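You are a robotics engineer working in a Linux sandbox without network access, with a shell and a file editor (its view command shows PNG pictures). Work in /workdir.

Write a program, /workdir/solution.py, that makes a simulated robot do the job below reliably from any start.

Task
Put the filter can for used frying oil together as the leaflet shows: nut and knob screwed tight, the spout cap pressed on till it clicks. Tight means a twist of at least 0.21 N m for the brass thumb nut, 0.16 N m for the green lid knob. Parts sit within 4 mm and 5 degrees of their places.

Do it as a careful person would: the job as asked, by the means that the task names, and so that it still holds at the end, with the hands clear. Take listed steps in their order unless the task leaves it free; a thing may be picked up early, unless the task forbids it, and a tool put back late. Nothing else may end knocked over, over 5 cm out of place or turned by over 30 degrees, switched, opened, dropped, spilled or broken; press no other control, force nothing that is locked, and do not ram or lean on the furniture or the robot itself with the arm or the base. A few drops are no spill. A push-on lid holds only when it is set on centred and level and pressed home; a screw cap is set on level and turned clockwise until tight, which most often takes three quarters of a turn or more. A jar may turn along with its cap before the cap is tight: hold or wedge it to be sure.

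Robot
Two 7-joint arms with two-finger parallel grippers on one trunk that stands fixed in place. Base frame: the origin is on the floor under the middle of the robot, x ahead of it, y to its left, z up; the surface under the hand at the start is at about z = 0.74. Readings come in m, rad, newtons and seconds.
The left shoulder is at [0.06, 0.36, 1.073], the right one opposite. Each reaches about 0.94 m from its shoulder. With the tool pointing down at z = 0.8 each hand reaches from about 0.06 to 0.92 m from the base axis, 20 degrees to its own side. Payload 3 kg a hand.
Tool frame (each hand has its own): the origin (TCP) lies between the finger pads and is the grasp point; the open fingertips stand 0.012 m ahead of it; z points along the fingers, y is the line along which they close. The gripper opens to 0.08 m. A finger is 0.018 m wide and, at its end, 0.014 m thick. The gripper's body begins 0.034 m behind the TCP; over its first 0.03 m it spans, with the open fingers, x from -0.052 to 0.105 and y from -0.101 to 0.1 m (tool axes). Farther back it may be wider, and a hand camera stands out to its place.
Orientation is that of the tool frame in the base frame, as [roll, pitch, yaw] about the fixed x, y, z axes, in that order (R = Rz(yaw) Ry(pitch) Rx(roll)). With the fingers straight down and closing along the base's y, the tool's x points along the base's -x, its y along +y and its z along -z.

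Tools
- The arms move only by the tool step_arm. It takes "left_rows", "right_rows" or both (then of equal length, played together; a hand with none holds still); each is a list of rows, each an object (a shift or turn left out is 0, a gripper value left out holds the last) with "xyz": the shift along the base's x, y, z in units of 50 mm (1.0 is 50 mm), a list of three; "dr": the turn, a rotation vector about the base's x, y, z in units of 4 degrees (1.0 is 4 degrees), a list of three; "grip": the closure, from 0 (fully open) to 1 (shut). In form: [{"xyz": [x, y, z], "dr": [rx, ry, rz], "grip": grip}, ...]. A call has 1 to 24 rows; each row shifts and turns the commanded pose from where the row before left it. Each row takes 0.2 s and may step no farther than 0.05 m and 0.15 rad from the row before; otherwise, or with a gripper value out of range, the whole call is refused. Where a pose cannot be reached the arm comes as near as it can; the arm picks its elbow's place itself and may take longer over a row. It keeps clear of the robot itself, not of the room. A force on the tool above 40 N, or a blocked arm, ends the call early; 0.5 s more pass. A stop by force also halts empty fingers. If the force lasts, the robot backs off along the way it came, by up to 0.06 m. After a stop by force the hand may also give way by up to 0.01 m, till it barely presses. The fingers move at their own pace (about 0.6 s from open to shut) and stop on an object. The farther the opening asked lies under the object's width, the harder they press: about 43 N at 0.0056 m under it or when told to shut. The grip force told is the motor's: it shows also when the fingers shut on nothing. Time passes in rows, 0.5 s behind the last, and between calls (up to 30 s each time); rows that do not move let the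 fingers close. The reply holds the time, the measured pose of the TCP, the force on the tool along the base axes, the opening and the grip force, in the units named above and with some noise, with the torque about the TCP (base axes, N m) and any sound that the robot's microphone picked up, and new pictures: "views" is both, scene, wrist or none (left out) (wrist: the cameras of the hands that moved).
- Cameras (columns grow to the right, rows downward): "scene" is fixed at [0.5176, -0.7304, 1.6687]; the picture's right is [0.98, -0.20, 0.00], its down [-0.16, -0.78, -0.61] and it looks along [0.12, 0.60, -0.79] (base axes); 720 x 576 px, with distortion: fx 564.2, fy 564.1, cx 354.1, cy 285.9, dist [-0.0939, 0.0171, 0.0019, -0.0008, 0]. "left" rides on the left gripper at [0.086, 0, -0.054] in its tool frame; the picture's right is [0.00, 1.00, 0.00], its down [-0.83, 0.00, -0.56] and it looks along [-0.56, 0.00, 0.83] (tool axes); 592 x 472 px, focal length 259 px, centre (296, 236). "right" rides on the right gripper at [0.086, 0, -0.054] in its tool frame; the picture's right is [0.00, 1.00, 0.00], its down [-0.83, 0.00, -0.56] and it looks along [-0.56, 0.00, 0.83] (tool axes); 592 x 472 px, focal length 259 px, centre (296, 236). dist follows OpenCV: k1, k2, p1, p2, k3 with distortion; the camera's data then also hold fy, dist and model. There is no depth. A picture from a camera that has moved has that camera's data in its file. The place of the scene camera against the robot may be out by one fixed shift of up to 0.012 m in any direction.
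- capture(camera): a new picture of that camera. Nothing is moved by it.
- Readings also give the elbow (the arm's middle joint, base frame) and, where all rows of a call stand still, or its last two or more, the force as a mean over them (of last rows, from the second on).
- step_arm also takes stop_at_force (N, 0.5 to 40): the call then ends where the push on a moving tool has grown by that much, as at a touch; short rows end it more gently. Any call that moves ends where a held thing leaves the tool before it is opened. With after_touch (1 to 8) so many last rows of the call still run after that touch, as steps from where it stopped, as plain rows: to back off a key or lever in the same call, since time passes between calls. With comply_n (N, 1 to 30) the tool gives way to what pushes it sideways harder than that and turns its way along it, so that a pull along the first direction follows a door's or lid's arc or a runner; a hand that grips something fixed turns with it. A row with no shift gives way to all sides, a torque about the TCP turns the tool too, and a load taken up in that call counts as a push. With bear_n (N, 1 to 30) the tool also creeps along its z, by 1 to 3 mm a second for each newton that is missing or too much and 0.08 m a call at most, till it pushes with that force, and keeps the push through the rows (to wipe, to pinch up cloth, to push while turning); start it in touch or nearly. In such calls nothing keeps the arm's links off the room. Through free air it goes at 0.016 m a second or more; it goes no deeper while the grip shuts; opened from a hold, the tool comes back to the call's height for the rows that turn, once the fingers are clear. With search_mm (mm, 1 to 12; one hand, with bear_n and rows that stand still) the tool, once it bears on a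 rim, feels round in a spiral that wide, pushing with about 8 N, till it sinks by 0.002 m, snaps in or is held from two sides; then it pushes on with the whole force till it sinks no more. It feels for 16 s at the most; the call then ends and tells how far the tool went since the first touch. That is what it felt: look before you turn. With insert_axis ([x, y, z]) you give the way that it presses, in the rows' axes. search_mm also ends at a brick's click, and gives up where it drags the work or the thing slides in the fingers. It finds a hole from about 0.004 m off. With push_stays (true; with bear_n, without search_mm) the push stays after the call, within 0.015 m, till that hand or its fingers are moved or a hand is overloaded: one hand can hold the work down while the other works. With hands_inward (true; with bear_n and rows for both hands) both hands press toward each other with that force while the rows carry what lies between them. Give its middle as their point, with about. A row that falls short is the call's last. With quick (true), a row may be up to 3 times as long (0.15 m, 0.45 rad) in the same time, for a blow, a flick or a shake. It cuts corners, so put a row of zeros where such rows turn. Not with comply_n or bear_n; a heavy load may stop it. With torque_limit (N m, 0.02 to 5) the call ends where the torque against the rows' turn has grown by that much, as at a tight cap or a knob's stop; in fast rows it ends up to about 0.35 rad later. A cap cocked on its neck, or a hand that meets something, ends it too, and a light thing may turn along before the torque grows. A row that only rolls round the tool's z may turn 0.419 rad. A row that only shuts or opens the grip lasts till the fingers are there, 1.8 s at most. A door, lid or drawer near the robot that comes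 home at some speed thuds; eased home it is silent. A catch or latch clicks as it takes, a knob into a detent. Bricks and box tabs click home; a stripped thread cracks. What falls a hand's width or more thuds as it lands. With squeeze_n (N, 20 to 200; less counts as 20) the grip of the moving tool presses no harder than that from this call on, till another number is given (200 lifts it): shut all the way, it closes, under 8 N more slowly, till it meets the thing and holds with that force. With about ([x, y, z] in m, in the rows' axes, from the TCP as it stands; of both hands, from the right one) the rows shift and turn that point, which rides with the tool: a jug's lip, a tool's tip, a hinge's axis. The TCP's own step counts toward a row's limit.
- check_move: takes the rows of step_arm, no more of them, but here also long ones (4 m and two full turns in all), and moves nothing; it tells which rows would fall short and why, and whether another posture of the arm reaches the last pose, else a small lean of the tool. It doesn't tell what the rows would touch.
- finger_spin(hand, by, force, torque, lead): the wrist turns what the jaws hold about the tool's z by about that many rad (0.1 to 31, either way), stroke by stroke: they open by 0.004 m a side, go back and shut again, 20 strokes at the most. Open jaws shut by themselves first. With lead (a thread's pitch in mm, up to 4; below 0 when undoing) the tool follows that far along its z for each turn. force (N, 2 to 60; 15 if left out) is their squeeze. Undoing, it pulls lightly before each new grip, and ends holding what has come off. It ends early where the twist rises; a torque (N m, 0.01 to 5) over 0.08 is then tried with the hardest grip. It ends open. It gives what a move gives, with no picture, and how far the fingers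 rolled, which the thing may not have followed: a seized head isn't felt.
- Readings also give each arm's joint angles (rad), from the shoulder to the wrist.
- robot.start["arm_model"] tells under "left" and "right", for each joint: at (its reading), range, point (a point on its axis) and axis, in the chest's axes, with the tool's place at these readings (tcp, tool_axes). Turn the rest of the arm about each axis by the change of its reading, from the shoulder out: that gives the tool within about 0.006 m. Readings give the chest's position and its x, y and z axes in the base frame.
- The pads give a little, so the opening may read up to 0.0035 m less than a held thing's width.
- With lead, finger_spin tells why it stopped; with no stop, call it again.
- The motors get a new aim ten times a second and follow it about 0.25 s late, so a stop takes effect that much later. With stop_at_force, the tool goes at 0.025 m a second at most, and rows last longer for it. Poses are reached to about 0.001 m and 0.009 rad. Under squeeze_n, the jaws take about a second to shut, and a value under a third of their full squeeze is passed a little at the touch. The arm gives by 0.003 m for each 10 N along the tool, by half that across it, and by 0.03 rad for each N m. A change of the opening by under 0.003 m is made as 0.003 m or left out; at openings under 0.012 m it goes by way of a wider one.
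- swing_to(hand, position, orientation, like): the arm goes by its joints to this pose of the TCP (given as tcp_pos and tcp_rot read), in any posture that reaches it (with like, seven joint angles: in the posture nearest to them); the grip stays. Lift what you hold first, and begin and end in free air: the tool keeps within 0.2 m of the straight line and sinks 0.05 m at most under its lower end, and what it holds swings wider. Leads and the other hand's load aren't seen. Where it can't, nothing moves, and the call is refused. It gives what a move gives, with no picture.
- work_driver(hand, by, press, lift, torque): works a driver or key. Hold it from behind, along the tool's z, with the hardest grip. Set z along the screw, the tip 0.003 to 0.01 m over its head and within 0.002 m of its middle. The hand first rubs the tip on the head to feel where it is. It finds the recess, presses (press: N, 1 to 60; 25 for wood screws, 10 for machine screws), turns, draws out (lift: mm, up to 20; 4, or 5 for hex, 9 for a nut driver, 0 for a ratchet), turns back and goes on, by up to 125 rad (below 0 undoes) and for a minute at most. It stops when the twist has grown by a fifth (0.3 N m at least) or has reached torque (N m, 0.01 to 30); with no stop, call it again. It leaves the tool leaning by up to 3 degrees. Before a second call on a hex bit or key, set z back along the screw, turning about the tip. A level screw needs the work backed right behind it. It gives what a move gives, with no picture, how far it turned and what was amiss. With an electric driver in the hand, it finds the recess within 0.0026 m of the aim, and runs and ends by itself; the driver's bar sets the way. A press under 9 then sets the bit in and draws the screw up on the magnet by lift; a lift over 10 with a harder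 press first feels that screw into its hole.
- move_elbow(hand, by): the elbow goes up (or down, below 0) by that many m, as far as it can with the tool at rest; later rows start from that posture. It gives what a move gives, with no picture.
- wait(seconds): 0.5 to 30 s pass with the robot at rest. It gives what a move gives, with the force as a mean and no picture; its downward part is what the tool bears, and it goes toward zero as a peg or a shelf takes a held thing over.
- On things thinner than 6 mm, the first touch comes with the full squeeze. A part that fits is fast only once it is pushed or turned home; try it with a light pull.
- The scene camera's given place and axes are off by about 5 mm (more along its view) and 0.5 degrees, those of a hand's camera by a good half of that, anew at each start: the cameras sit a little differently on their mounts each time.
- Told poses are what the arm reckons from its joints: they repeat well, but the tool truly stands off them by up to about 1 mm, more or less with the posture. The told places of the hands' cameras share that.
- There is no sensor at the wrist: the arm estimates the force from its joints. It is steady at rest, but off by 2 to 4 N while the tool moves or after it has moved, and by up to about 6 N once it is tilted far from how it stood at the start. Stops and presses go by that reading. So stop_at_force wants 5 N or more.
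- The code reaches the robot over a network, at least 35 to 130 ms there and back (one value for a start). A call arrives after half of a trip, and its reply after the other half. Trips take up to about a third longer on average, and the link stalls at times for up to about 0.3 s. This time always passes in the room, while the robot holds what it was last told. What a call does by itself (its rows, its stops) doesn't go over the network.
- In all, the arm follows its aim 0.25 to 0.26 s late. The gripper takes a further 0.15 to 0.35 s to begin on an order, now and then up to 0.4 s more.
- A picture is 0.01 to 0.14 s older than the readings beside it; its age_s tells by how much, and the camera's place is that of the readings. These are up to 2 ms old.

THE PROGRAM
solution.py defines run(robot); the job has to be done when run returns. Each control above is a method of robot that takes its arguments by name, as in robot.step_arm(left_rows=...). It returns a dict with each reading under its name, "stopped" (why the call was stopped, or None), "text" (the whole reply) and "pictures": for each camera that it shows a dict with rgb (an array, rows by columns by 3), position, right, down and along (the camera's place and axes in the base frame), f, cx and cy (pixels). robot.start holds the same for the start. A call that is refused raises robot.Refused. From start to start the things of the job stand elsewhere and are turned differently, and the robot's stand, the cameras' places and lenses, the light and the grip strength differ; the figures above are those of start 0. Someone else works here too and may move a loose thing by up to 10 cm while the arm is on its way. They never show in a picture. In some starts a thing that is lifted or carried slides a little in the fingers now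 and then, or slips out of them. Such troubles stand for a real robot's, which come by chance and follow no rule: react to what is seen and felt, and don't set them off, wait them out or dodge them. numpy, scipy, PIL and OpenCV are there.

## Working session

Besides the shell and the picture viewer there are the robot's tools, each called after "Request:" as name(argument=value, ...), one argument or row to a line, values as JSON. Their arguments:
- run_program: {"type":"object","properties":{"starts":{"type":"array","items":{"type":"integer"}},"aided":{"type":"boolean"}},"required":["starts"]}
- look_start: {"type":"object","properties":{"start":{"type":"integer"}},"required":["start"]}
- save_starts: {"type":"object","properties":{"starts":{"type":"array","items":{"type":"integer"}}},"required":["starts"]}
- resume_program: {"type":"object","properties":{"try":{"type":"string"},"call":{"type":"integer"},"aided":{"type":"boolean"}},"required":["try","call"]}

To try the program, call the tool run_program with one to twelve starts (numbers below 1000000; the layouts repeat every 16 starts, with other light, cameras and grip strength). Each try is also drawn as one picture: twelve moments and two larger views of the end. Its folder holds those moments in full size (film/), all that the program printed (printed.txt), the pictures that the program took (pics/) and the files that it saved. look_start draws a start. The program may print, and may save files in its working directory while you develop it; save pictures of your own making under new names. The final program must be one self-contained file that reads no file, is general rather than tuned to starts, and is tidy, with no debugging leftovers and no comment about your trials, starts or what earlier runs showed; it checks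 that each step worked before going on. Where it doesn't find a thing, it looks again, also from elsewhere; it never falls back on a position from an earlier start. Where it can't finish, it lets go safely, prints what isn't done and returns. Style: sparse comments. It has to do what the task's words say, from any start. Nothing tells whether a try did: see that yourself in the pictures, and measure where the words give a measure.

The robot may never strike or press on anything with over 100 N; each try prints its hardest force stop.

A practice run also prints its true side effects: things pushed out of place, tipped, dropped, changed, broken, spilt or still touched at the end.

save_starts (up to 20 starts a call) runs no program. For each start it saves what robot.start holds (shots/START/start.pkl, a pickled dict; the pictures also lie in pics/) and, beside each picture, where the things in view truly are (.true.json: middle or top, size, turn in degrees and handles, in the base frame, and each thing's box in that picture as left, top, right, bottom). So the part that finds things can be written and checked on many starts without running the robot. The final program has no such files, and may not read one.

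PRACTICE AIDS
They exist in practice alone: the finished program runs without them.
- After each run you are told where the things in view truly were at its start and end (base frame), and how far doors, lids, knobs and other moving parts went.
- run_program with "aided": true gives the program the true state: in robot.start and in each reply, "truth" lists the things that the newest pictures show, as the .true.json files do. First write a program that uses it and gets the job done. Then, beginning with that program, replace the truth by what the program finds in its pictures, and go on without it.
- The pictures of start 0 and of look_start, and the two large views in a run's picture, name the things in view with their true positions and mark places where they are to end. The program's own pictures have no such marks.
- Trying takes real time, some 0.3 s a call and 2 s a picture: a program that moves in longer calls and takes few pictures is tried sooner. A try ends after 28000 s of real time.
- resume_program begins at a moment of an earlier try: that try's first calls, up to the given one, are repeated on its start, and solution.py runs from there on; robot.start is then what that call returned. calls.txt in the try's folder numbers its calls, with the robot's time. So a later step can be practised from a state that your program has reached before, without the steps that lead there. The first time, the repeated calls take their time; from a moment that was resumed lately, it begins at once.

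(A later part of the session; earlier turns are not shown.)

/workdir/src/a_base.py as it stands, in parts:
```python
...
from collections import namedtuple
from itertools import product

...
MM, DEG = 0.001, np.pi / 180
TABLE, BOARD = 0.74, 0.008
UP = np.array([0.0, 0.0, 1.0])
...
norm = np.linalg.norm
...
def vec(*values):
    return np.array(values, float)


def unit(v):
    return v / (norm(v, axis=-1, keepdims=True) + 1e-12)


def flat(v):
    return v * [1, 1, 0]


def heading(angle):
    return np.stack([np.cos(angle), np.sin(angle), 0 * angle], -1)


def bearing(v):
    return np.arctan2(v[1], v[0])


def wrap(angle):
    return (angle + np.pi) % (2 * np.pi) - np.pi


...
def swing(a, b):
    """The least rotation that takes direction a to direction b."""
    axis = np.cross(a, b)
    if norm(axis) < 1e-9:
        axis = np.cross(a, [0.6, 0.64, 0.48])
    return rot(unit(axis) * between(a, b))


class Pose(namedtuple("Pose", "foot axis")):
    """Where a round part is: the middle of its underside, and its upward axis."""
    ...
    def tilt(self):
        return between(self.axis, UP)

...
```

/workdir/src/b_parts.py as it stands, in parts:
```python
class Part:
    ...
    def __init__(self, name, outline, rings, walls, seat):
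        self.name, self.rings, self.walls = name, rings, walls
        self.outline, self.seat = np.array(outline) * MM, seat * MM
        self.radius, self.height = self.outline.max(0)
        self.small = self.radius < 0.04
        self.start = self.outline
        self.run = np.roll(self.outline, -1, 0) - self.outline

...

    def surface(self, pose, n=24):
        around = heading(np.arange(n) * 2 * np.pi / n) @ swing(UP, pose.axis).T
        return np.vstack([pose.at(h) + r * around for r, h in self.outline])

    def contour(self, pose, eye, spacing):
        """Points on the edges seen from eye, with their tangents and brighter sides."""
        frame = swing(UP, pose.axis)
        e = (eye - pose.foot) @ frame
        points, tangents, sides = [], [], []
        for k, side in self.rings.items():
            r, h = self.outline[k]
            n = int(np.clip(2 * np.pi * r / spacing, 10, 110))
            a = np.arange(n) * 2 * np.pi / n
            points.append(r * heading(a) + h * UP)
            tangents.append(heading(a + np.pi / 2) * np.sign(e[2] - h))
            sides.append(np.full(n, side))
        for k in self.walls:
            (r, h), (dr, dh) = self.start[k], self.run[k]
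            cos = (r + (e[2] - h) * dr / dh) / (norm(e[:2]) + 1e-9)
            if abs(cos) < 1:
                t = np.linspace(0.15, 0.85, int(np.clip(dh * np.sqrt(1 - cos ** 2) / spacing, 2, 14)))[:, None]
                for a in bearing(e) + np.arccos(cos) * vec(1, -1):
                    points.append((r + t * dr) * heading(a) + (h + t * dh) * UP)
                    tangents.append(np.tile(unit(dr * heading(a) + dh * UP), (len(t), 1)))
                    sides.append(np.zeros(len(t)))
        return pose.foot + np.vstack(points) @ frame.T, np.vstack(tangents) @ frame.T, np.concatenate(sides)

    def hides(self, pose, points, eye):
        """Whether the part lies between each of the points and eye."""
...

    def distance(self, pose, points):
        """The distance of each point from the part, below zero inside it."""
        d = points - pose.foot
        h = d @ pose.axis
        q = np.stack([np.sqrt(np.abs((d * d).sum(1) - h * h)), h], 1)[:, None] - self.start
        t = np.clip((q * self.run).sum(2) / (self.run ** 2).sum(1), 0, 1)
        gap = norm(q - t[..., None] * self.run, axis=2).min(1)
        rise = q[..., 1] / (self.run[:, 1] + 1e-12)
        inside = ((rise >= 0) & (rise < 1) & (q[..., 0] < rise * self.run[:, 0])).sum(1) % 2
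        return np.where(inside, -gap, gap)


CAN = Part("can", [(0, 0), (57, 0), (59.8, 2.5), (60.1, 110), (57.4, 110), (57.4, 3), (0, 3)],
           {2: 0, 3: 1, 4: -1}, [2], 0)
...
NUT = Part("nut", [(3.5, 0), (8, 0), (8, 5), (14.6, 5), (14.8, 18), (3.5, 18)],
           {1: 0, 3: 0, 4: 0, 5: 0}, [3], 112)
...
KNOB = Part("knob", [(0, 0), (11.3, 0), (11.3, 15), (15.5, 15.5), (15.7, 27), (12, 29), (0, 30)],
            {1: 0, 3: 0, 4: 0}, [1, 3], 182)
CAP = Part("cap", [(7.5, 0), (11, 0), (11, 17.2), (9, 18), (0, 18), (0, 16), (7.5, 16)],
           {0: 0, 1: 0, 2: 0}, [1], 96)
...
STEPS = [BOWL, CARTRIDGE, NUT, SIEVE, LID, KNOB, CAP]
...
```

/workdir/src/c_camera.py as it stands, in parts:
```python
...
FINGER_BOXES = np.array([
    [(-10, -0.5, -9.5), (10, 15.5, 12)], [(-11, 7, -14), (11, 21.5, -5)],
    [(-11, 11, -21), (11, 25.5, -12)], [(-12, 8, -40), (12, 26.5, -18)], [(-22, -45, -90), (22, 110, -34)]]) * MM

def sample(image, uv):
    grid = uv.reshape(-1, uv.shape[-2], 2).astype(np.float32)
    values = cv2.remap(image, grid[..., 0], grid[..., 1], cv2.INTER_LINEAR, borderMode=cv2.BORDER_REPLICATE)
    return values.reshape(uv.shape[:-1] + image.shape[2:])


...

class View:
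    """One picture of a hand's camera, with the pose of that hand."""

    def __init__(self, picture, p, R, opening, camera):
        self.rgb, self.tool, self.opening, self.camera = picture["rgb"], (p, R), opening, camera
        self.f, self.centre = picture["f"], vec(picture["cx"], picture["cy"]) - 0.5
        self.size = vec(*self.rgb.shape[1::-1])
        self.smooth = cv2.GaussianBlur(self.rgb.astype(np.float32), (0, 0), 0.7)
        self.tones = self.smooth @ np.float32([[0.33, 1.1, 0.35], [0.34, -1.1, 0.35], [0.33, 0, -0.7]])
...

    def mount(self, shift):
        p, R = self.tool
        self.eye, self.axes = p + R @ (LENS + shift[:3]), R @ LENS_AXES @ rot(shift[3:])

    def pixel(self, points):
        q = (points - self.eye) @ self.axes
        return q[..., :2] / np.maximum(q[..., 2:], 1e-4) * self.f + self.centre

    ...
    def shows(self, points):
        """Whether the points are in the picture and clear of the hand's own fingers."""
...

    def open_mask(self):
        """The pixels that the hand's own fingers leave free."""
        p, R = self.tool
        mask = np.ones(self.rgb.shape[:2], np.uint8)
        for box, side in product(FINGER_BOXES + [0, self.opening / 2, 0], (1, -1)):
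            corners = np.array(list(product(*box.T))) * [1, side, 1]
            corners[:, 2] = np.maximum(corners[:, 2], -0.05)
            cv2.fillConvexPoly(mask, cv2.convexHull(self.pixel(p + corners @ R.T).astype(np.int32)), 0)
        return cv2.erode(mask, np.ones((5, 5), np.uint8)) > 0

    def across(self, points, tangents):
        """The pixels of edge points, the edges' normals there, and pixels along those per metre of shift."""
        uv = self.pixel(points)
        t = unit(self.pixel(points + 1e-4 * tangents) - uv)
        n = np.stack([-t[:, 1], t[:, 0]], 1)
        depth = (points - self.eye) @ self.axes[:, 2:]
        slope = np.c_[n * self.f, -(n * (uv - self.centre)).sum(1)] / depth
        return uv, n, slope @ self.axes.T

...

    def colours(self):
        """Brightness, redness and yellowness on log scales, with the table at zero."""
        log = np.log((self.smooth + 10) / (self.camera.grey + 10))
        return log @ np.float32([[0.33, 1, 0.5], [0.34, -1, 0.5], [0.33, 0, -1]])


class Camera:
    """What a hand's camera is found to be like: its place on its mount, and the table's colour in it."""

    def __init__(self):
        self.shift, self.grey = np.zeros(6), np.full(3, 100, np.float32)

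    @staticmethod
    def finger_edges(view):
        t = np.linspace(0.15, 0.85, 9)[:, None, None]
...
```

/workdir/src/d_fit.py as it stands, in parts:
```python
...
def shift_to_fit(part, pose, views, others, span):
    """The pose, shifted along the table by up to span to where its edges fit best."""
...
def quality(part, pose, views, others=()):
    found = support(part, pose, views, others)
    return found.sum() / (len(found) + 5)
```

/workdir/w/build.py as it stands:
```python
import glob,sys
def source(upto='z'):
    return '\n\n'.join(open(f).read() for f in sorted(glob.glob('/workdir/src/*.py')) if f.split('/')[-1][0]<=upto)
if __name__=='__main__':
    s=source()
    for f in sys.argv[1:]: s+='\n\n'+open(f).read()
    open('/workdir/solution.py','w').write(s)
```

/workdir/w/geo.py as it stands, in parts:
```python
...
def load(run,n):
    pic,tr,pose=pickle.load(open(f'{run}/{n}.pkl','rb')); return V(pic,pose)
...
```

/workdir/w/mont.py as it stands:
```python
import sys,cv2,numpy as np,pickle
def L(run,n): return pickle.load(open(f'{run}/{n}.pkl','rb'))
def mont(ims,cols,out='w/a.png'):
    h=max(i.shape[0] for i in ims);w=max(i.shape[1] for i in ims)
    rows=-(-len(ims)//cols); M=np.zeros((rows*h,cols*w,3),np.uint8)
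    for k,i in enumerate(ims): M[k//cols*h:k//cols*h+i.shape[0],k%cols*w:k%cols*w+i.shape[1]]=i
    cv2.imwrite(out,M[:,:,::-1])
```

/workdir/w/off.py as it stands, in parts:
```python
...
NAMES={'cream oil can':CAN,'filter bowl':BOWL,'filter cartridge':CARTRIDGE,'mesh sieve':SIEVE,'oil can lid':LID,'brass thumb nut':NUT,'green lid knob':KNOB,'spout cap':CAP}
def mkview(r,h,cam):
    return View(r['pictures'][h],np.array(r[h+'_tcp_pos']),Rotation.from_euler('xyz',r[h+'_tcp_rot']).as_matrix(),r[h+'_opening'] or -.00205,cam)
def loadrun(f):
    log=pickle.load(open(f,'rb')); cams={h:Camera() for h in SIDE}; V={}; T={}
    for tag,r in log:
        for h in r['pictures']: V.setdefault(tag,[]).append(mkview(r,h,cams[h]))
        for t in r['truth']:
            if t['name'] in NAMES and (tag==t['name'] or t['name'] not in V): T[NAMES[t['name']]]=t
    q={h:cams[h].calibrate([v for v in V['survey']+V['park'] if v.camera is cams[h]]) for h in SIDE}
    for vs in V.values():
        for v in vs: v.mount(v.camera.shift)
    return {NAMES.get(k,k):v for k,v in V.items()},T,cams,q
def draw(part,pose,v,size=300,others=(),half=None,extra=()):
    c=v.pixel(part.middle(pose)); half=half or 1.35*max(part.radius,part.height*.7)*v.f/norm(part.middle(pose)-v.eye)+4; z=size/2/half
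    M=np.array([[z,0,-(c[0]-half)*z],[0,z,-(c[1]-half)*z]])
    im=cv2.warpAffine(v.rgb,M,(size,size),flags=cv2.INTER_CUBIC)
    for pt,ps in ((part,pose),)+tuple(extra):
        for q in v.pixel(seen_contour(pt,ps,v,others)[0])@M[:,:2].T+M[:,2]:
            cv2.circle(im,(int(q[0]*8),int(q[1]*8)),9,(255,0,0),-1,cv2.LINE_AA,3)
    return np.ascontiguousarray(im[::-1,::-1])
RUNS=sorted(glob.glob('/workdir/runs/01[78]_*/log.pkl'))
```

```bash
cd /workdir; python - <<'E'
s=open('src/c_camera.py').read()
i=s.index('class View:'); j=s.index('    def mount(self')
s=s[:i]+'''class Sight:
    """The geometry of a hand's camera at one pose of that hand."""

    def __init__(self, camera, p, R, opening):
        self.camera, self.tool, self.opening = camera, (p, R), opening
        self.f, self.centre, self.size = camera.f, camera.centre, camera.size
        self.mount(camera.shift)

'''+s[j:]
i=s.index('    def open_mask(self)'); j=s.index('    def across(self')
s=s[:i]+'''
class View(Sight):
    """A picture taken from a sight."""

    def __init__(self, camera, p, R, opening, rgb):
        super().__init__(camera, p, R, opening)
        self.smooth = cv2.GaussianBlur(rgb.astype(np.float32), (0, 0), 0.7)
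        self.tones = self.smooth @ np.float32([[0.33, 1.1, 0.35], [0.34, -1.1, 0.35], [0.33, 0, -0.7]])

    @cached_property
    def free(self):
        """The pixels that the hand's own fingers leave free."""
        p, R = self.tool
        mask = np.ones(self.smooth.shape[:2], np.uint8)
        for box, side in product(FINGER_BOXES + [0, self.opening / 2, 0], (1, -1)):
            corners = np.array(list(product(*box.T))) * [1, side, 1]
            corners[:, 2] = np.maximum(corners[:, 2], -0.05)
            cv2.fillConvexPoly(mask, cv2.convexHull(self.pixel(p + corners @ R.T).astype(np.int32)), 0)
        return cv2.erode(mask, np.ones((5, 5), np.uint8)) > 0

    @cached_property
    def colours(self):
        """Log brightness, hue (degrees from yellow toward red) and chroma, all against the table's grey."""
        r, g, b = cv2.split(np.log((self.smooth + 10) / (self.camera.grey + 10)))
        red, yellow = r - g, (r + g) / 2 - b
        return cv2.merge([(r + g + b) / 3, np.degrees(np.arctan2(red, yellow)), np.hypot(red, yellow)])

    def mask(self, name):
        return cv2.inRange(self.colours, *zip(*COLOURS[name])) > 0

'''+s[j:]
i=s.index('    def colours(self):\n        """Brightness'); j=s.index('class Camera:')
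s=s[:i].rstrip()+'\n\n\n'+s[j:]
s=s.replace('''    def __init__(self):
        self.shift,''','''    def __init__(self, picture):
        self.f, self.centre = picture["f"], vec(picture["cx"], picture["cy"]) - 0.5
        self.size = vec(*picture["rgb"].shape[1::-1])
        self.shift,''')
s=s.replace('''

def sample(''','''# Ranges of log brightness, hue and chroma.
COLOURS = {
    "can": ((-0.6, 1.2), (-10, 45), (0.06, 0.45)), "bowl": ((-3, 2), (-180, 180), (0, 0.3)),
    "cartridge": ((-0.4, 1.2), (0, 38), (0.26, 0.8)), "nut": ((-1.5, 1.2), (-8, 18), (0.55, 3)),
    "sieve": ((0.05, 2), (-180, 180), (0, 0.16)), "lid": ((0.3, 2), (-180, 180), (0, 0.3)),
    "knob": ((-1.5, 0.6), (-120, -78), (0.12, 0.8)), "cap": ((-1.2, 1.2), (17, 45), (0.6, 3)),
    "purple board": ((-0.7, 0.7), (145, 175), (0.17, 0.7)), "green board": ((-0.7, 0.7), (-80, -55), (0.15, 0.5)),
    "paper": ((0.2, 2), (-180, 180), (0, 0.25)), "handle": ((-3, -0.25), (-180, 180), (0, 0.3)),
    "table": ((-0.6, 0.4), (-180, 180), (0, 0.09))}


def sample(''',1)
open('src/c_camera.py','w').write(s)
s=open('src/a_base.py').read()
s=s.replace("from itertools","from functools import cached_property\nfrom itertools")
open('src/a_base.py','w').write(s)
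s=open('src/b_parts.py').read()
i=s.index('    def distance(self'); j=s.index('CAN = Part')
s=s[:i].rstrip()+'\n\n\n'+s[j:]
i=s.index('    def surface(self'); j=s.index('    def contour(self')
s=s[:i]+'''    @cached_property
    def skin(self):
        rings = [a + run * t for a, run in zip(self.outline, self.run)
                 for t in np.linspace(0, 1, int(norm(run) / 0.009) + 1, endpoint=False)]
        return np.vstack([r * circle(max(12, int(r / MM))) + h * UP for r, h in rings])

    def surface(self, pose):
        return pose.foot + self.skin @ swing(UP, pose.axis).T

'''+s[j:]
s=s.replace("        self.start = self.outline\n","").replace("self.start","self.outline")
open('src/b_parts.py','w').write(s)
s=open('src/a_base.py').read()
s=s.replace("def bearing(v)","def circle(n):\n    return heading(np.arange(n) * 2 * np.pi / n)\n\n\ndef bearing(v)")
open('src/a_base.py','w').write(s)
s=open('w/off.py').read()
i=s.index('def mkview'); j=s.index('def loadrun')
s=s[:i]+'''def mkview(r,h,cam):
    v=View(cam,np.array(r[h+'_tcp_pos']),Rotation.from_euler('xyz',r[h+'_tcp_rot']).as_matrix(),r[h+'_opening'] or -.00205,r['pictures'][h]['rgb']); v.rgb=r['pictures'][h]['rgb']; return v
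'''+s[j:]
s=s.replace("Camera() for h","Camera(log[0][1]['pictures'][h]) for h")
open('w/off.py','w').write(s)
E
cat > src/e_find.py <<'E'
CELL = 0.0025
GRID = np.stack(np.meshgrid(np.arange(0.2, 1.15, CELL), np.arange(-0.72, 0.78, CELL), [0.0], indexing="ij"), -1)[:, :, 0]


def from_above(view, image, z):
    """The image as it falls on the level z of the grid, and where it does."""
    uv = view.pixel(GRID + z * UP)
    known = (sample(view.free.astype(np.float32), uv) > 0.99) & view.inside(uv)
    return sample(image.astype(np.float32), uv), known.astype(np.float32)


def share_from_above(views, colour, z):
    maps = [from_above(view, view.mask(colour), z) for view in views]
    return sum(m * known for m, known in maps) / (sum(known for _, known in maps) + 0.01)


def proposals(part, views, base, count=3):
    """Likely places of a part: small ones by their colour, large ones by their rim."""
    r, h = part.outline[part.outline[:, 0].argmax()]
    n = int((2.3 if part.small else 1.1) * r / CELL)
    x, y = np.mgrid[-n:n + 1, -n:n + 1] * CELL
    radius, total, weight = np.hypot(x, y), 0, 0.3

    def over(image, kernel):
        return cv2.filter2D(image, -1, np.float32(kernel), borderType=cv2.BORDER_CONSTANT)

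    for view in views:
        if part.small:
            mask, known = from_above(view, view.mask(part.name), base + part.height / 2)
            core, around = radius < r, (radius > 1.7 * r) & (radius < 2.3 * r)
            total += over(mask * known, core / core.sum() - around / around.sum())
        else:
            grey, known = from_above(view, np.log(view.tones[..., 0] + 15), base + h)
            slope = cv2.Sobel(grey, -1, 1, 0) * 1j + cv2.Sobel(grey, -1, 0, 1)
            edge = slope ** 2 / (np.abs(slope) ** 2 + 0.3) * known
            core = np.exp(-0.5 * ((radius - r) / CELL) ** 2)
            ring = core / core.sum() * np.exp(2j * np.arctan2(y, x))
            total += over(np.float32(edge.real), ring.real) + over(np.float32(edge.imag), ring.imag)
        weight += over(known, core / core.sum())
    score, found = total / weight, []
    while len(found) < count and score.max() > 0.06:
        found.append(GRID[np.unravel_index(score.argmax(), score.shape)] + base * UP)
        score[norm(GRID[..., :2] - found[-1][:2], axis=2) < max(0.03, 0.6 * r)] = 0
    return found


def colour_match(part, pose, views):
    """How well the part's colour fills its outline and, for a small part, keeps within it."""
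    both, either = 0, 1
    for view in views:
        if view.shows(part.middle(pose)[None])[0]:
            drawn = np.zeros(view.free.shape, np.uint8)
            hull = cv2.convexHull(np.rint(view.pixel(part.surface(pose)) * 8).astype(np.int32))
            cv2.fillConvexPoly(drawn, hull, 1, shift=3)
            inside = drawn > 0
            if part.small:
                span = part.radius * view.f / norm(pose.foot - view.eye)
                cv2.polylines(drawn, [hull], True, 1, int(np.clip(span, 2, 30)), shift=3)
            coloured = view.mask(part.name) & (drawn > 0) & view.free
            both += (coloured & inside).sum()
            either += (coloured | inside & view.free).sum()
    return both / either


def resting_poses(part, spot, ground):
    """The ways in which the part may rest at the spot, each with a bonus for being likely."""
    under = ground(spot + part.radius * circle(16))
    middle = flat(spot) + (under.mean() + part.height / 2) * UP
    yield Pose(middle - part.height / 2 * UP, UP), 0.04
    if np.ptp(under) > 0 and part not in (NUT, KNOB, CAP):
        axis = unit(UP - 0.16 * unit((under - under.mean()) @ circle(16)))
        yield Pose(middle - part.height / 2 * axis, axis), 0.03
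    if part.small:
        for way in circle(12 if part in (KNOB, CAP) else 7):
            axis = unit(way + 0.25 * UP * (part is KNOB))
            yield Pose(flat(spot) + (under.min() + part.radius) * UP - part.height / 2 * axis, axis), 0
    if part in (KNOB, CAP):
        yield Pose(middle + part.height / 2 * UP, -UP), 0


def settle(part, spot, views, ground, others=()):
    """The pose near the spot that explains the pictures best, and its score."""
    ranked = []
    for pose, bonus in resting_poses(part, spot, ground):
        pose = shift_to_fit(part, pose, views, others, 0.012 if part.small else 0.02)
        ranked.append((likeness(part, pose, views, others) + bonus, pose, bonus))
    best = (0, None)
    for _, pose, bonus in sorted(ranked, key=lambda r: -r[0])[:5]:
        pose = fit(part, pose, views, others, give=(0.01, 0.01, 0.003), lean=(0.1, 0.1, 0.25))
        best = max(best, (likeness(part, pose, views, others) + bonus, pose), key=lambda b: b[0])
    return best


def likeness(part, pose, views, others):
    edges, colour = quality(part, pose, views, others), colour_match(part, pose, views)
    return (edges + colour) / 2 if part.small else edges * min(1, colour / 0.45)


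def find_board(views, colour):
    """The corners of a drying board, or None."""
    mask = np.uint8(share_from_above(views, colour, TABLE + BOARD) > 0.55)
    mask = cv2.morphologyEx(mask, cv2.MORPH_OPEN, np.ones((5, 5), np.uint8))
    outlines = [c for c in cv2.findContours(mask, cv2.RETR_EXTERNAL, cv2.CHAIN_APPROX_SIMPLE)[0]
                if cv2.contourArea(c) * CELL ** 2 > 0.003]
    if outlines:
        return GRID[0, 0, :2] + cv2.boxPoints(cv2.minAreaRect(np.vstack(outlines)))[:, ::-1] * CELL
    return None


def find_leaflet(views):
    """The middle of the leaflet's lower edge, and the level direction in which it leans away."""
    paper = np.float32(share_from_above(views, "paper", TABLE))
    along, found = np.linspace(-0.2, 0.2, 41)[:, None], []
    middles = GRID[200:330, 40:360:4].reshape(-1, 1, 3)
    for away in heading(np.arange(-10, 11) * DEG):
        line = middles + along * np.cross(UP, away)

        def cover(depth):
            return sample(paper, ((line + depth * away - GRID[0, 0]) / CELL)[..., 1::-1]).mean(1)

        score = (cover(0.004) + cover(0.02)) / 2 - cover(-0.005) - 1.5 * (middles[:, 0, 0] - 0.8)
        score[cover(0.004) - cover(-0.005) < 0.4] = -np.inf
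        found.append((score.max(), middles[score.argmax(), 0] + TABLE * UP, away))
    score, foot, away = max(found, key=lambda f: f[0])
    return (foot, away) if np.isfinite(score) else None


def find_spout(foot, views, others):
    """The level direction from the can's axis to its spout."""
    ways = circle(180)
    marks = {"can": [(75, 47), (88, 58), (100, 72), (104, 84)],
             "handle": [(-80, 92), (-92, 92), (-104, 85), (-108, 65)]}
    score = 0
    for view, (colour, places) in product(views, marks.items()):
        points = np.vstack([foot + (r * ways + h * UP) * MM for r, h in places])
        seen = view.shows(points)
        for part, pose in others:
            seen &= ~part.hides(pose, points, view.eye)
        hit = sample(view.mask(colour).astype(np.float32), view.pixel(points))
        score += ((hit - 0.4) * seen).reshape(len(places), -1).sum(0)
    return ways[sum(np.roll(score, k) for k in range(-2, 3)).argmax()]
E
cat > w/t.py <<'E'
from off import *
for f in RUNS:
    V,T,cams,q=loadrun(f); log=pickle.load(open(f,'rb')); vs=V['survey']; t0=time.time()
    T0={NAMES[t['name']]:t for tag,r in log[:2] for t in r['truth'] if t['name'] in NAMES}
    B={t['name']:t for _,r in log for t in r['truth'] if t['name'] not in NAMES}
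    boards=[find_board(vs,c) for c in ('purple board','green board')]; lf=find_leaflet(vs)
    def ground(P): return TABLE+BOARD*np.array([any(cv2.pointPolygonTest(np.float32(b),(float(p[0]),float(p[1])),False)>0 for b in boards) for p in P])
    print(f.split('/')[-2],'boards',[((b.mean(0)-B[n+' drying board']['centre'][:2])*1000,np.sort(norm(b-np.roll(b,1,0),axis=1))[1:3]*1000) for b,n in zip(boards,('purple','green'))],'leaf',(lf[0]-B['purple drying board']['centre'])[:2]*1000,round(bearing(lf[1])/DEG),round(time.time()-t0,1))
    o=[]
    for part in [CAN]+STEPS:
        t0=time.time(); t=T0.get(part,T[part]); r=[]
        for s in proposals(part,vs,TABLE+.004):
            sc,p=settle(part,s,vs,ground); r.append((sc,norm(part.middle(p)-t['centre'])*1000 if p else -1,p.tilt()/DEG if p else -1,p))
        good=[x for x in r if 0<=x[1]<15]; bad=[x[0] for x in r if not 0<=x[1]<15]
        o.append('%s %s/%.2f'%(part.name[:4],'%.2f e%.0f t%.0f:%d'%(*good[0][:3],t['tilt']) if good else 'MISS',max(bad+[0]))+('' if good and r[0] is good[0] else '!'))
        if part is CAN and good: o.append('sp%.0f'%(wrap(bearing(-find_spout(good[0][3].foot,vs,[(CAN,good[0][3])]))-t['yaw']*DEG)/DEG))
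    print('    ',' | '.join(o),round(time.time()-t0,1))
E
time python w/t.py
```

```text
017_start2 boards [(array([-0.59,  0.39]), array([201.  , 300.87])), (array([2.37, 0.23]), array([170.36, 295.6 ]))] leaf [186. -41.] 0 2.2
     can 0.69 e1 t0:0/0.04 | sp-1 | bowl 0.73 e4 t1:0/0.29 | cart 0.84 e2 t1:0/0.34 | nut 0.82 e3 t11:0/0.26 | siev 0.88 e1 t6:7/0.33 | lid 0.79 e4 t2:0/0.57 | knob 0.78 e3 t71:76/0.26 | cap 0.82 e3 t91:89/0.48 1.5
018_start0 boards [(array([0.33, 1.05]), array([200.84, 300.43])), (array([-1.25, -0.75]), array([167.5, 297.5]))] leaf [199. -23.] 0 2.3
     can 0.75 e2 t0:0/0.06 | sp-1 | bowl 0.70 e1 t0:0/0.30 | cart 0.88 e2 t1:0/0.69 | nut 0.79 e2 t8:0/0.00 | siev 0.87 e1 t1:0/0.33 | lid 0.84 e2 t6:6/0.56 | knob 0.82 e2 t2:0/0.27 | cap 0.82 e1 t5:0/0.71 1.4
018_start1 boards [(array([ 0.87, -0.01]), array([200.99, 300.28])), (array([ 0.58, -1.07]), array([172.94, 298.55]))] leaf [184.5 -18. ] 0 1.9
     can 0.79 e1 t0:0/0.04 | sp-1 | bowl 0.68 e1 t0:0/0.31 | cart 0.89 e1 t10:10/0.50 | nut 0.84 e1 t5:0/0.27 | siev 0.92 e1 t1:0/0.41 | lid 0.87 e4 t4:6/0.56 | knob 0.77 e2 t2:0/0.32 | cap 0.81 e1 t3:0/0.38 1.3
018_start10 boards [(array([0.24, 1.04]), array([199.95, 300.36])), (array([ 5.  , -0.75]), array([167.5, 305. ]))] leaf [178.5 -34. ] 0 2.3
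     can 0.76 e2 t0:0/0.06 | sp-1 | bowl 0.73 e1 t11:11/0.33 | cart 0.85 e1 t1:0/0.49 | nut 0.86 e2 t5:0/0.22 | siev 0.85 e1 t1:0/0.38 | lid 0.85 e3 t2:5/0.56 | knob 0.72 e2 t83:77/0.27 | cap 0.90 e1 t1:0/0.46 1.4
018_start12 boards [(array([-0. ,  0.5]), array([200., 300.])), (array([ 0.85, -1.34]), array([170.77, 300.05]))] leaf [187.5 -12. ] 0 2.1
     can 0.81 e1 t0:0/0.04 | sp-1 | bowl 0.75 e1 t13:12/0.33 | cart 0.81 e1 t1:0/0.50 | nut 0.77 e2 t4:0/0.22 | siev 0.86 e1 t1:0/0.46 | lid 0.87 e3 t3:5/0.51 | knob 0.79 e1 t1:0/0.31 | cap 0.85 e3 t3:0/0.41 1.2
018_start13 boards [(array([-2.5,  0.5]), array([200., 300.])), (array([ 0.89, -0.3 ]), array([170.18, 299.04]))] leaf [182.5 -12. ] -1 2.3
     can 0.73 e2 t0:0/0.08 | sp2 | bowl 0.69 e1 t0:0/0.26 | cart 0.81 e2 t2:0/0.50 | nut 0.76 e1 t1:0/0.25 | siev 0.85 e1 t1:0/0.42 | lid 0.93 e1 t2:0/0.56 | knob 0.78 e2 t6:0/0.30 | cap 0.78 e2 t12:89/0.49 1.4
018_start14 boards [(array([1.25, 0.5 ]), array([200. , 297.5])), (array([ 1.77, -0.34]), array([171.99, 299.92]))] leaf [185. -32.] 0 2.4
     can 0.84 e2 t0:0/0.05 | sp0 | bowl 0.84 e2 t0:0/0.32 | cart 0.87 e1 t1:0/0.47 | nut 0.81 e1 t8:0/0.30 | siev 0.93 e2 t1:0/0.35 | lid 0.92 e1 t2:0/0.55 | knob 0.82 e1 t1:0/0.35 | cap 0.87 e2 t4:0/0.44 1.5
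018_start15 boards [(array([-0.  , -0.75]), array([197.5, 300. ])), (array([ 0.76, -0.87]), array([170.8 , 300.34]))] leaf [180. -32.] 1 2.0
     can 0.80 e2 t0:0/0.18 | sp1 | bowl 0.69 e2 t1:0/0.34 | cart 0.87 e2 t3:0/0.41 | nut 0.79 e1 t3:0/0.23 | siev 0.88 e1 t1:0/0.46 | lid 0.92 e3 t1:0/0.43 | knob 0.70 e3 t76:78/0.28 | cap 0.86 e2 t1:0/0.43 0.9
018_start3 boards [(array([0.71, 1.11]), array([200.6 , 301.31])), (array([0.2 , 0.61]), array([169.65, 299.39]))] leaf [186. -38.] 0 1.5
     can 0.82 e2 t0:0/0.07 | sp0 | bowl 0.80 e1 t0:0/0.34 | cart 0.90 e2 t12:11/0.44 | nut 0.82 e1 t9:0/0.00 | siev 0.92 e2 t1:0/0.38 | lid 0.92 e1 t2:0/0.59 | knob 0.78 e2 t1:0/0.29 | cap 0.91 e1 t1:0/0.52 1.2
018_start5 boards [(array([-0. ,  0.5]), array([200., 300.])), (array([-1.25,  0.5 ]), array([170. , 297.5]))] leaf [182.5 -32. ] 0 1.7
     can 0.79 e2 t0:0/0.05 | sp0 | bowl 0.80 e1 t0:0/0.29 | cart 0.87 e1 t1:0/0.45 | nut 0.85 e1 t9:0/0.34 | siev 0.93 e1 t1:0/0.32 | lid 0.85 e1 t2:0/0.56 | knob 0.78 e1 t3:0/0.27 | cap 0.83 e1 t3:0/0.41 0.9
018_start7 boards [(array([-1.69,  1.42]), array([201.04, 301.23])), (array([-1.64, -0.46]), array([171.32, 297.48]))] leaf [185.5 -25. ] 0 1.7
     can 0.74 e2 t0:0/0.05 | sp0 | bowl 0.73 e2 t0:0/0.29 | cart 0.82 e1 t8:10/0.47 | nut 0.80 e1 t6:0/0.27 | siev 0.89 e2 t1:0/0.40 | lid 0.89 e1 t7:8/0.42 | knob 0.70 e1 t5:0/0.00 | cap 0.84 e1 t1:0/0.34 1.4
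018_start8 boards [(array([-0. ,  0.5]), array([200., 300.])), (array([-0.25,  1.  ]), array([170. , 297.5]))] leaf [177.5 -12. ] -2 1.9
     can 0.71 e3 t0:0/0.06 | sp1 | bowl 0.71 e3 t0:0/0.30 | cart 0.81 e3 t1:0/0.47 | nut 0.80 e0 t5:0/0.00 | siev 0.85 e2 t1:0/0.41 | lid 0.90 e1 t7:8/0.60 | knob 0.74 e3 t1:0/0.26 | cap 0.86 e2 t7:0/0.47 1.3
real	2m6.100s
user	2m6.672s
sys	0m3.174s
```

```bash
cd /workdir; cat > w/t.py <<'E'
from off import *
ims=[]
for f in RUNS:
    if f.split('/')[-2][9:] not in ('2','10','13','15','3'): continue
    V,T,cams,q=loadrun(f)
    ground=lambda P:np.full(len(P),TABLE)
    for part in (KNOB,CAP):
        t=T[part]
        if t['tilt']<20: continue
        vs=V[part]; r=[]
        for pose,bonus in resting_poses(part,vec(*t['centre'])+[.003,-.002,0],ground):
            pose=shift_to_fit(part,pose,vs,(),.012); l0=likeness(part,pose,vs,()); pose=fit(part,pose,vs,(),give=(.01,.01,.003),lean=(.1,.1,.25))
            r.append((round(l0,2),round(quality(part,pose,vs),2),round(colour_match(part,pose,vs),2),round(pose.tilt()/DEG),round(bearing(pose.axis)/DEG)))
        print(f.split('/')[-2],part.name,t['yaw'],[tuple(map(float,x)) for x in sorted(r,key=lambda x:-x[1]-x[2])[:7]])
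        sc,p=settle(part,vec(*t['centre']),vs,ground); print('   ',sc,(part.middle(p)-t['centre'])*1000,p.axis)
        ims+=[draw(part,p,v,220) for v in vs]
mont(ims,5)
E
time python w/t.py
```

```text
017_start2 knob -8.0 [(0.73, 0.62, 0.9, 77.0, -88.0), (0.5, 0.38, 0.82, 74.0, -71.0), (0.47, 0.4, 0.76, 13.0, -108.0), (0.47, 0.37, 0.79, 90.0, 85.0), (0.54, 0.36, 0.8, 173.0, -4.0), (0.53, 0.33, 0.8, 71.0, 34.0), (0.53, 0.31, 0.77, 79.0, 148.0)]
    0.7572620535778667 [-1.37 -0.74  1.55] [ 0.04 -0.97  0.23]
017_start2 cap -9.0 [(0.72, 0.77, 0.87, 95.0, -97.0), (0.62, 0.77, 0.86, 95.0, -101.0), (0.74, 0.7, 0.88, 87.0, 84.0), (0.59, 0.69, 0.86, 88.0, 77.0), (0.64, 0.58, 0.8, 81.0, -6.0), (0.66, 0.56, 0.81, 4.0, 78.0), (0.55, 0.53, 0.83, 97.0, -77.0)]
    0.8247391671880028 [-0.47 -1.13  0.07] [-0.12 -0.99 -0.09]
018_start10 knob -78.0 [(0.73, 0.7, 0.92, 83.0, -119.0), (0.56, 0.44, 0.88, 69.0, -139.0), (0.57, 0.4, 0.83, 175.0, -149.0), (0.57, 0.41, 0.8, 75.0, -94.0), (0.52, 0.36, 0.81, 87.0, 33.0), (0.55, 0.34, 0.82, 82.0, 62.0), (0.53, 0.35, 0.8, 5.0, -130.0)]
    0.8105130501049047 [-0.81  0.09 -0.19] [-0.48 -0.87  0.12]
018_start13 cap -177.0 [(0.71, 0.75, 0.89, 94.0, -86.0), (0.72, 0.66, 0.92, 89.0, 98.0), (0.57, 0.67, 0.91, 89.0, -78.0), (0.61, 0.64, 0.88, 88.0, 103.0), (0.59, 0.64, 0.88, 92.0, -97.0), (0.71, 0.61, 0.88, 3.0, 20.0), (0.61, 0.64, 0.82, 98.0, -175.0)]
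    0.8212170511594724 [-0.15 -1.11 -0.73] [ 0.06 -1.   -0.07]
018_start15 knob -147.0 [(0.62, 0.66, 0.88, 79.0, -72.0), (0.62, 0.65, 0.87, 78.0, -75.0), (0.52, 0.37, 0.78, 69.0, 32.0), (0.5, 0.36, 0.76, 9.0, 108.0), (0.53, 0.36, 0.76, 71.0, 151.0), (0.54, 0.35, 0.77, 70.0, 175.0), (0.54, 0.33, 0.78, 76.0, 86.0)]
    0.7696780371387115 [-0.91 -0.88  1.18] [ 0.3  -0.93  0.19]
real	0m9.993s
user	0m9.320s
sys	0m1.177s
```

View /workdir/w/a.png

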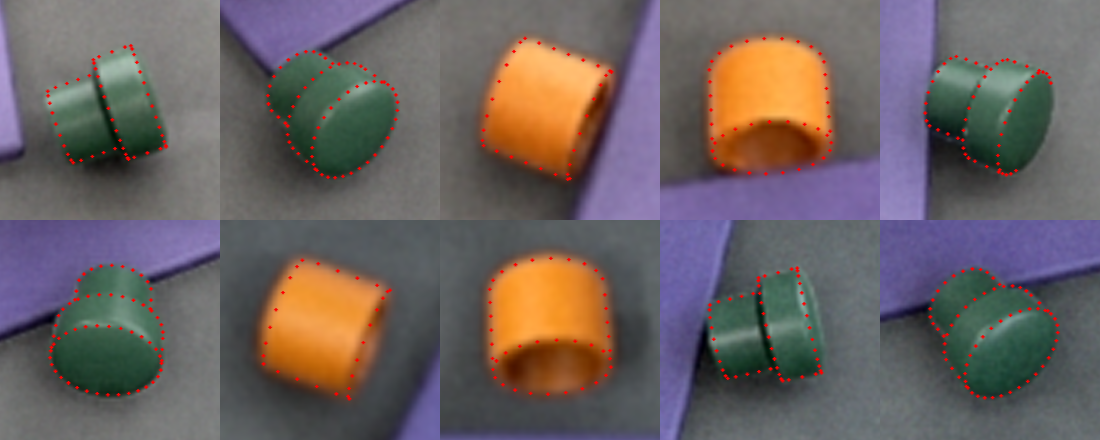

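```bash
cd /workdir; cat > w/t.py <<'E'
from off import *
for f in RUNS:
    V,T,cams,q=loadrun(f); part=CAP
    if part not in V: continue
    ground=lambda P:np.full(len(P),T[part]['foot_top_z'][0])
    sc,p=settle(part,vec(*T[part]['centre']),V[part],ground); o=[]
    for v in V[part]+V['survey']:
        c=unit(v.eye-part.middle(p))@p.axis
        disc=np.vstack([r*circle(12) for r in (.002,.0045,.007,.009)])@swing(UP,p.axis).T+p.at(part.height*(c>0))
        if not v.shows(disc).all(): continue
        L=sample(v.colours,v.pixel(disc))[:,0]
        o.append('%.2f: %.3f %.3f'%(c,L[:36].std(),L[36:].mean()-L[:24].mean()))
    print(f.split('/')[-2],round(p.tilt()/DEG),' | '.join(o))
E
time python w/t.py
```

```text
017_start2 95 0.13: 0.130 0.045 | 0.46: 0.220 0.042 | -0.04: 0.058 -0.045 | -0.78: 0.223 0.374 | -0.07: 0.038 -0.051
018_start0 2 0.74: 0.037 0.005 | 0.73: 0.036 -0.031 | 0.85: 0.022 -0.024 | 0.69: 0.022 -0.111
018_start1 1 0.83: 0.035 0.095 | 0.82: 0.030 0.117 | 0.85: 0.048 0.137 | 0.80: 0.037 0.020
018_start10 1 0.83: 0.020 -0.021 | 0.86: 0.015 -0.002 | 0.74: 0.038 0.018 | 0.97: 0.018 -0.012 | 0.73: 0.034 0.009 | 0.94: 0.017 -0.049
018_start12 1 0.83: 0.071 -0.010 | 0.85: 0.009 0.036 | 0.98: 0.007 -0.029
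018_start13 94 0.14: 0.097 -0.121 | 0.48: 0.242 -0.188 | 0.27: 0.072 -0.072 | -0.61: 0.126 0.513 | 0.31: 0.070 -0.063 | -0.63: 0.392 0.706
018_start14 1 0.83: 0.025 0.100 | 0.83: 0.015 0.105 | 0.77: 0.036 0.060 | 0.88: 0.027 0.055
018_start15 2 0.84: 0.035 0.127 | 0.86: 0.029 0.049 | 0.87: 0.022 0.025 | 0.80: 0.031 -0.152
018_start3 1 0.83: 0.045 0.123 | 0.85: 0.026 0.101 | 0.98: 0.039 -0.006 | 0.73: 0.034 -0.034 | 0.94: 0.031 -0.135 | 0.71: 0.023 -0.114
018_start5 1 0.83: 0.019 0.068 | 0.86: 0.022 0.114 | 0.82: 0.034 0.077 | 0.65: 0.041 0.096 | 0.93: 0.032 0.073 | 0.70: 0.036 0.057
018_start7 1 0.84: 0.024 0.145 | 0.85: 0.042 0.090 | 0.95: 0.039 0.057 | 0.77: 0.026 -0.040 | 0.92: 0.036 -0.012 | 0.75: 0.028 -0.095
018_start8 2 0.84: 0.011 0.006 | 0.86: 0.017 0.044 | 0.98: 0.018 -0.008 | 0.94: 0.024 -0.068
real	0m12.175s
user	0m11.511s
sys	0m1.501s
```

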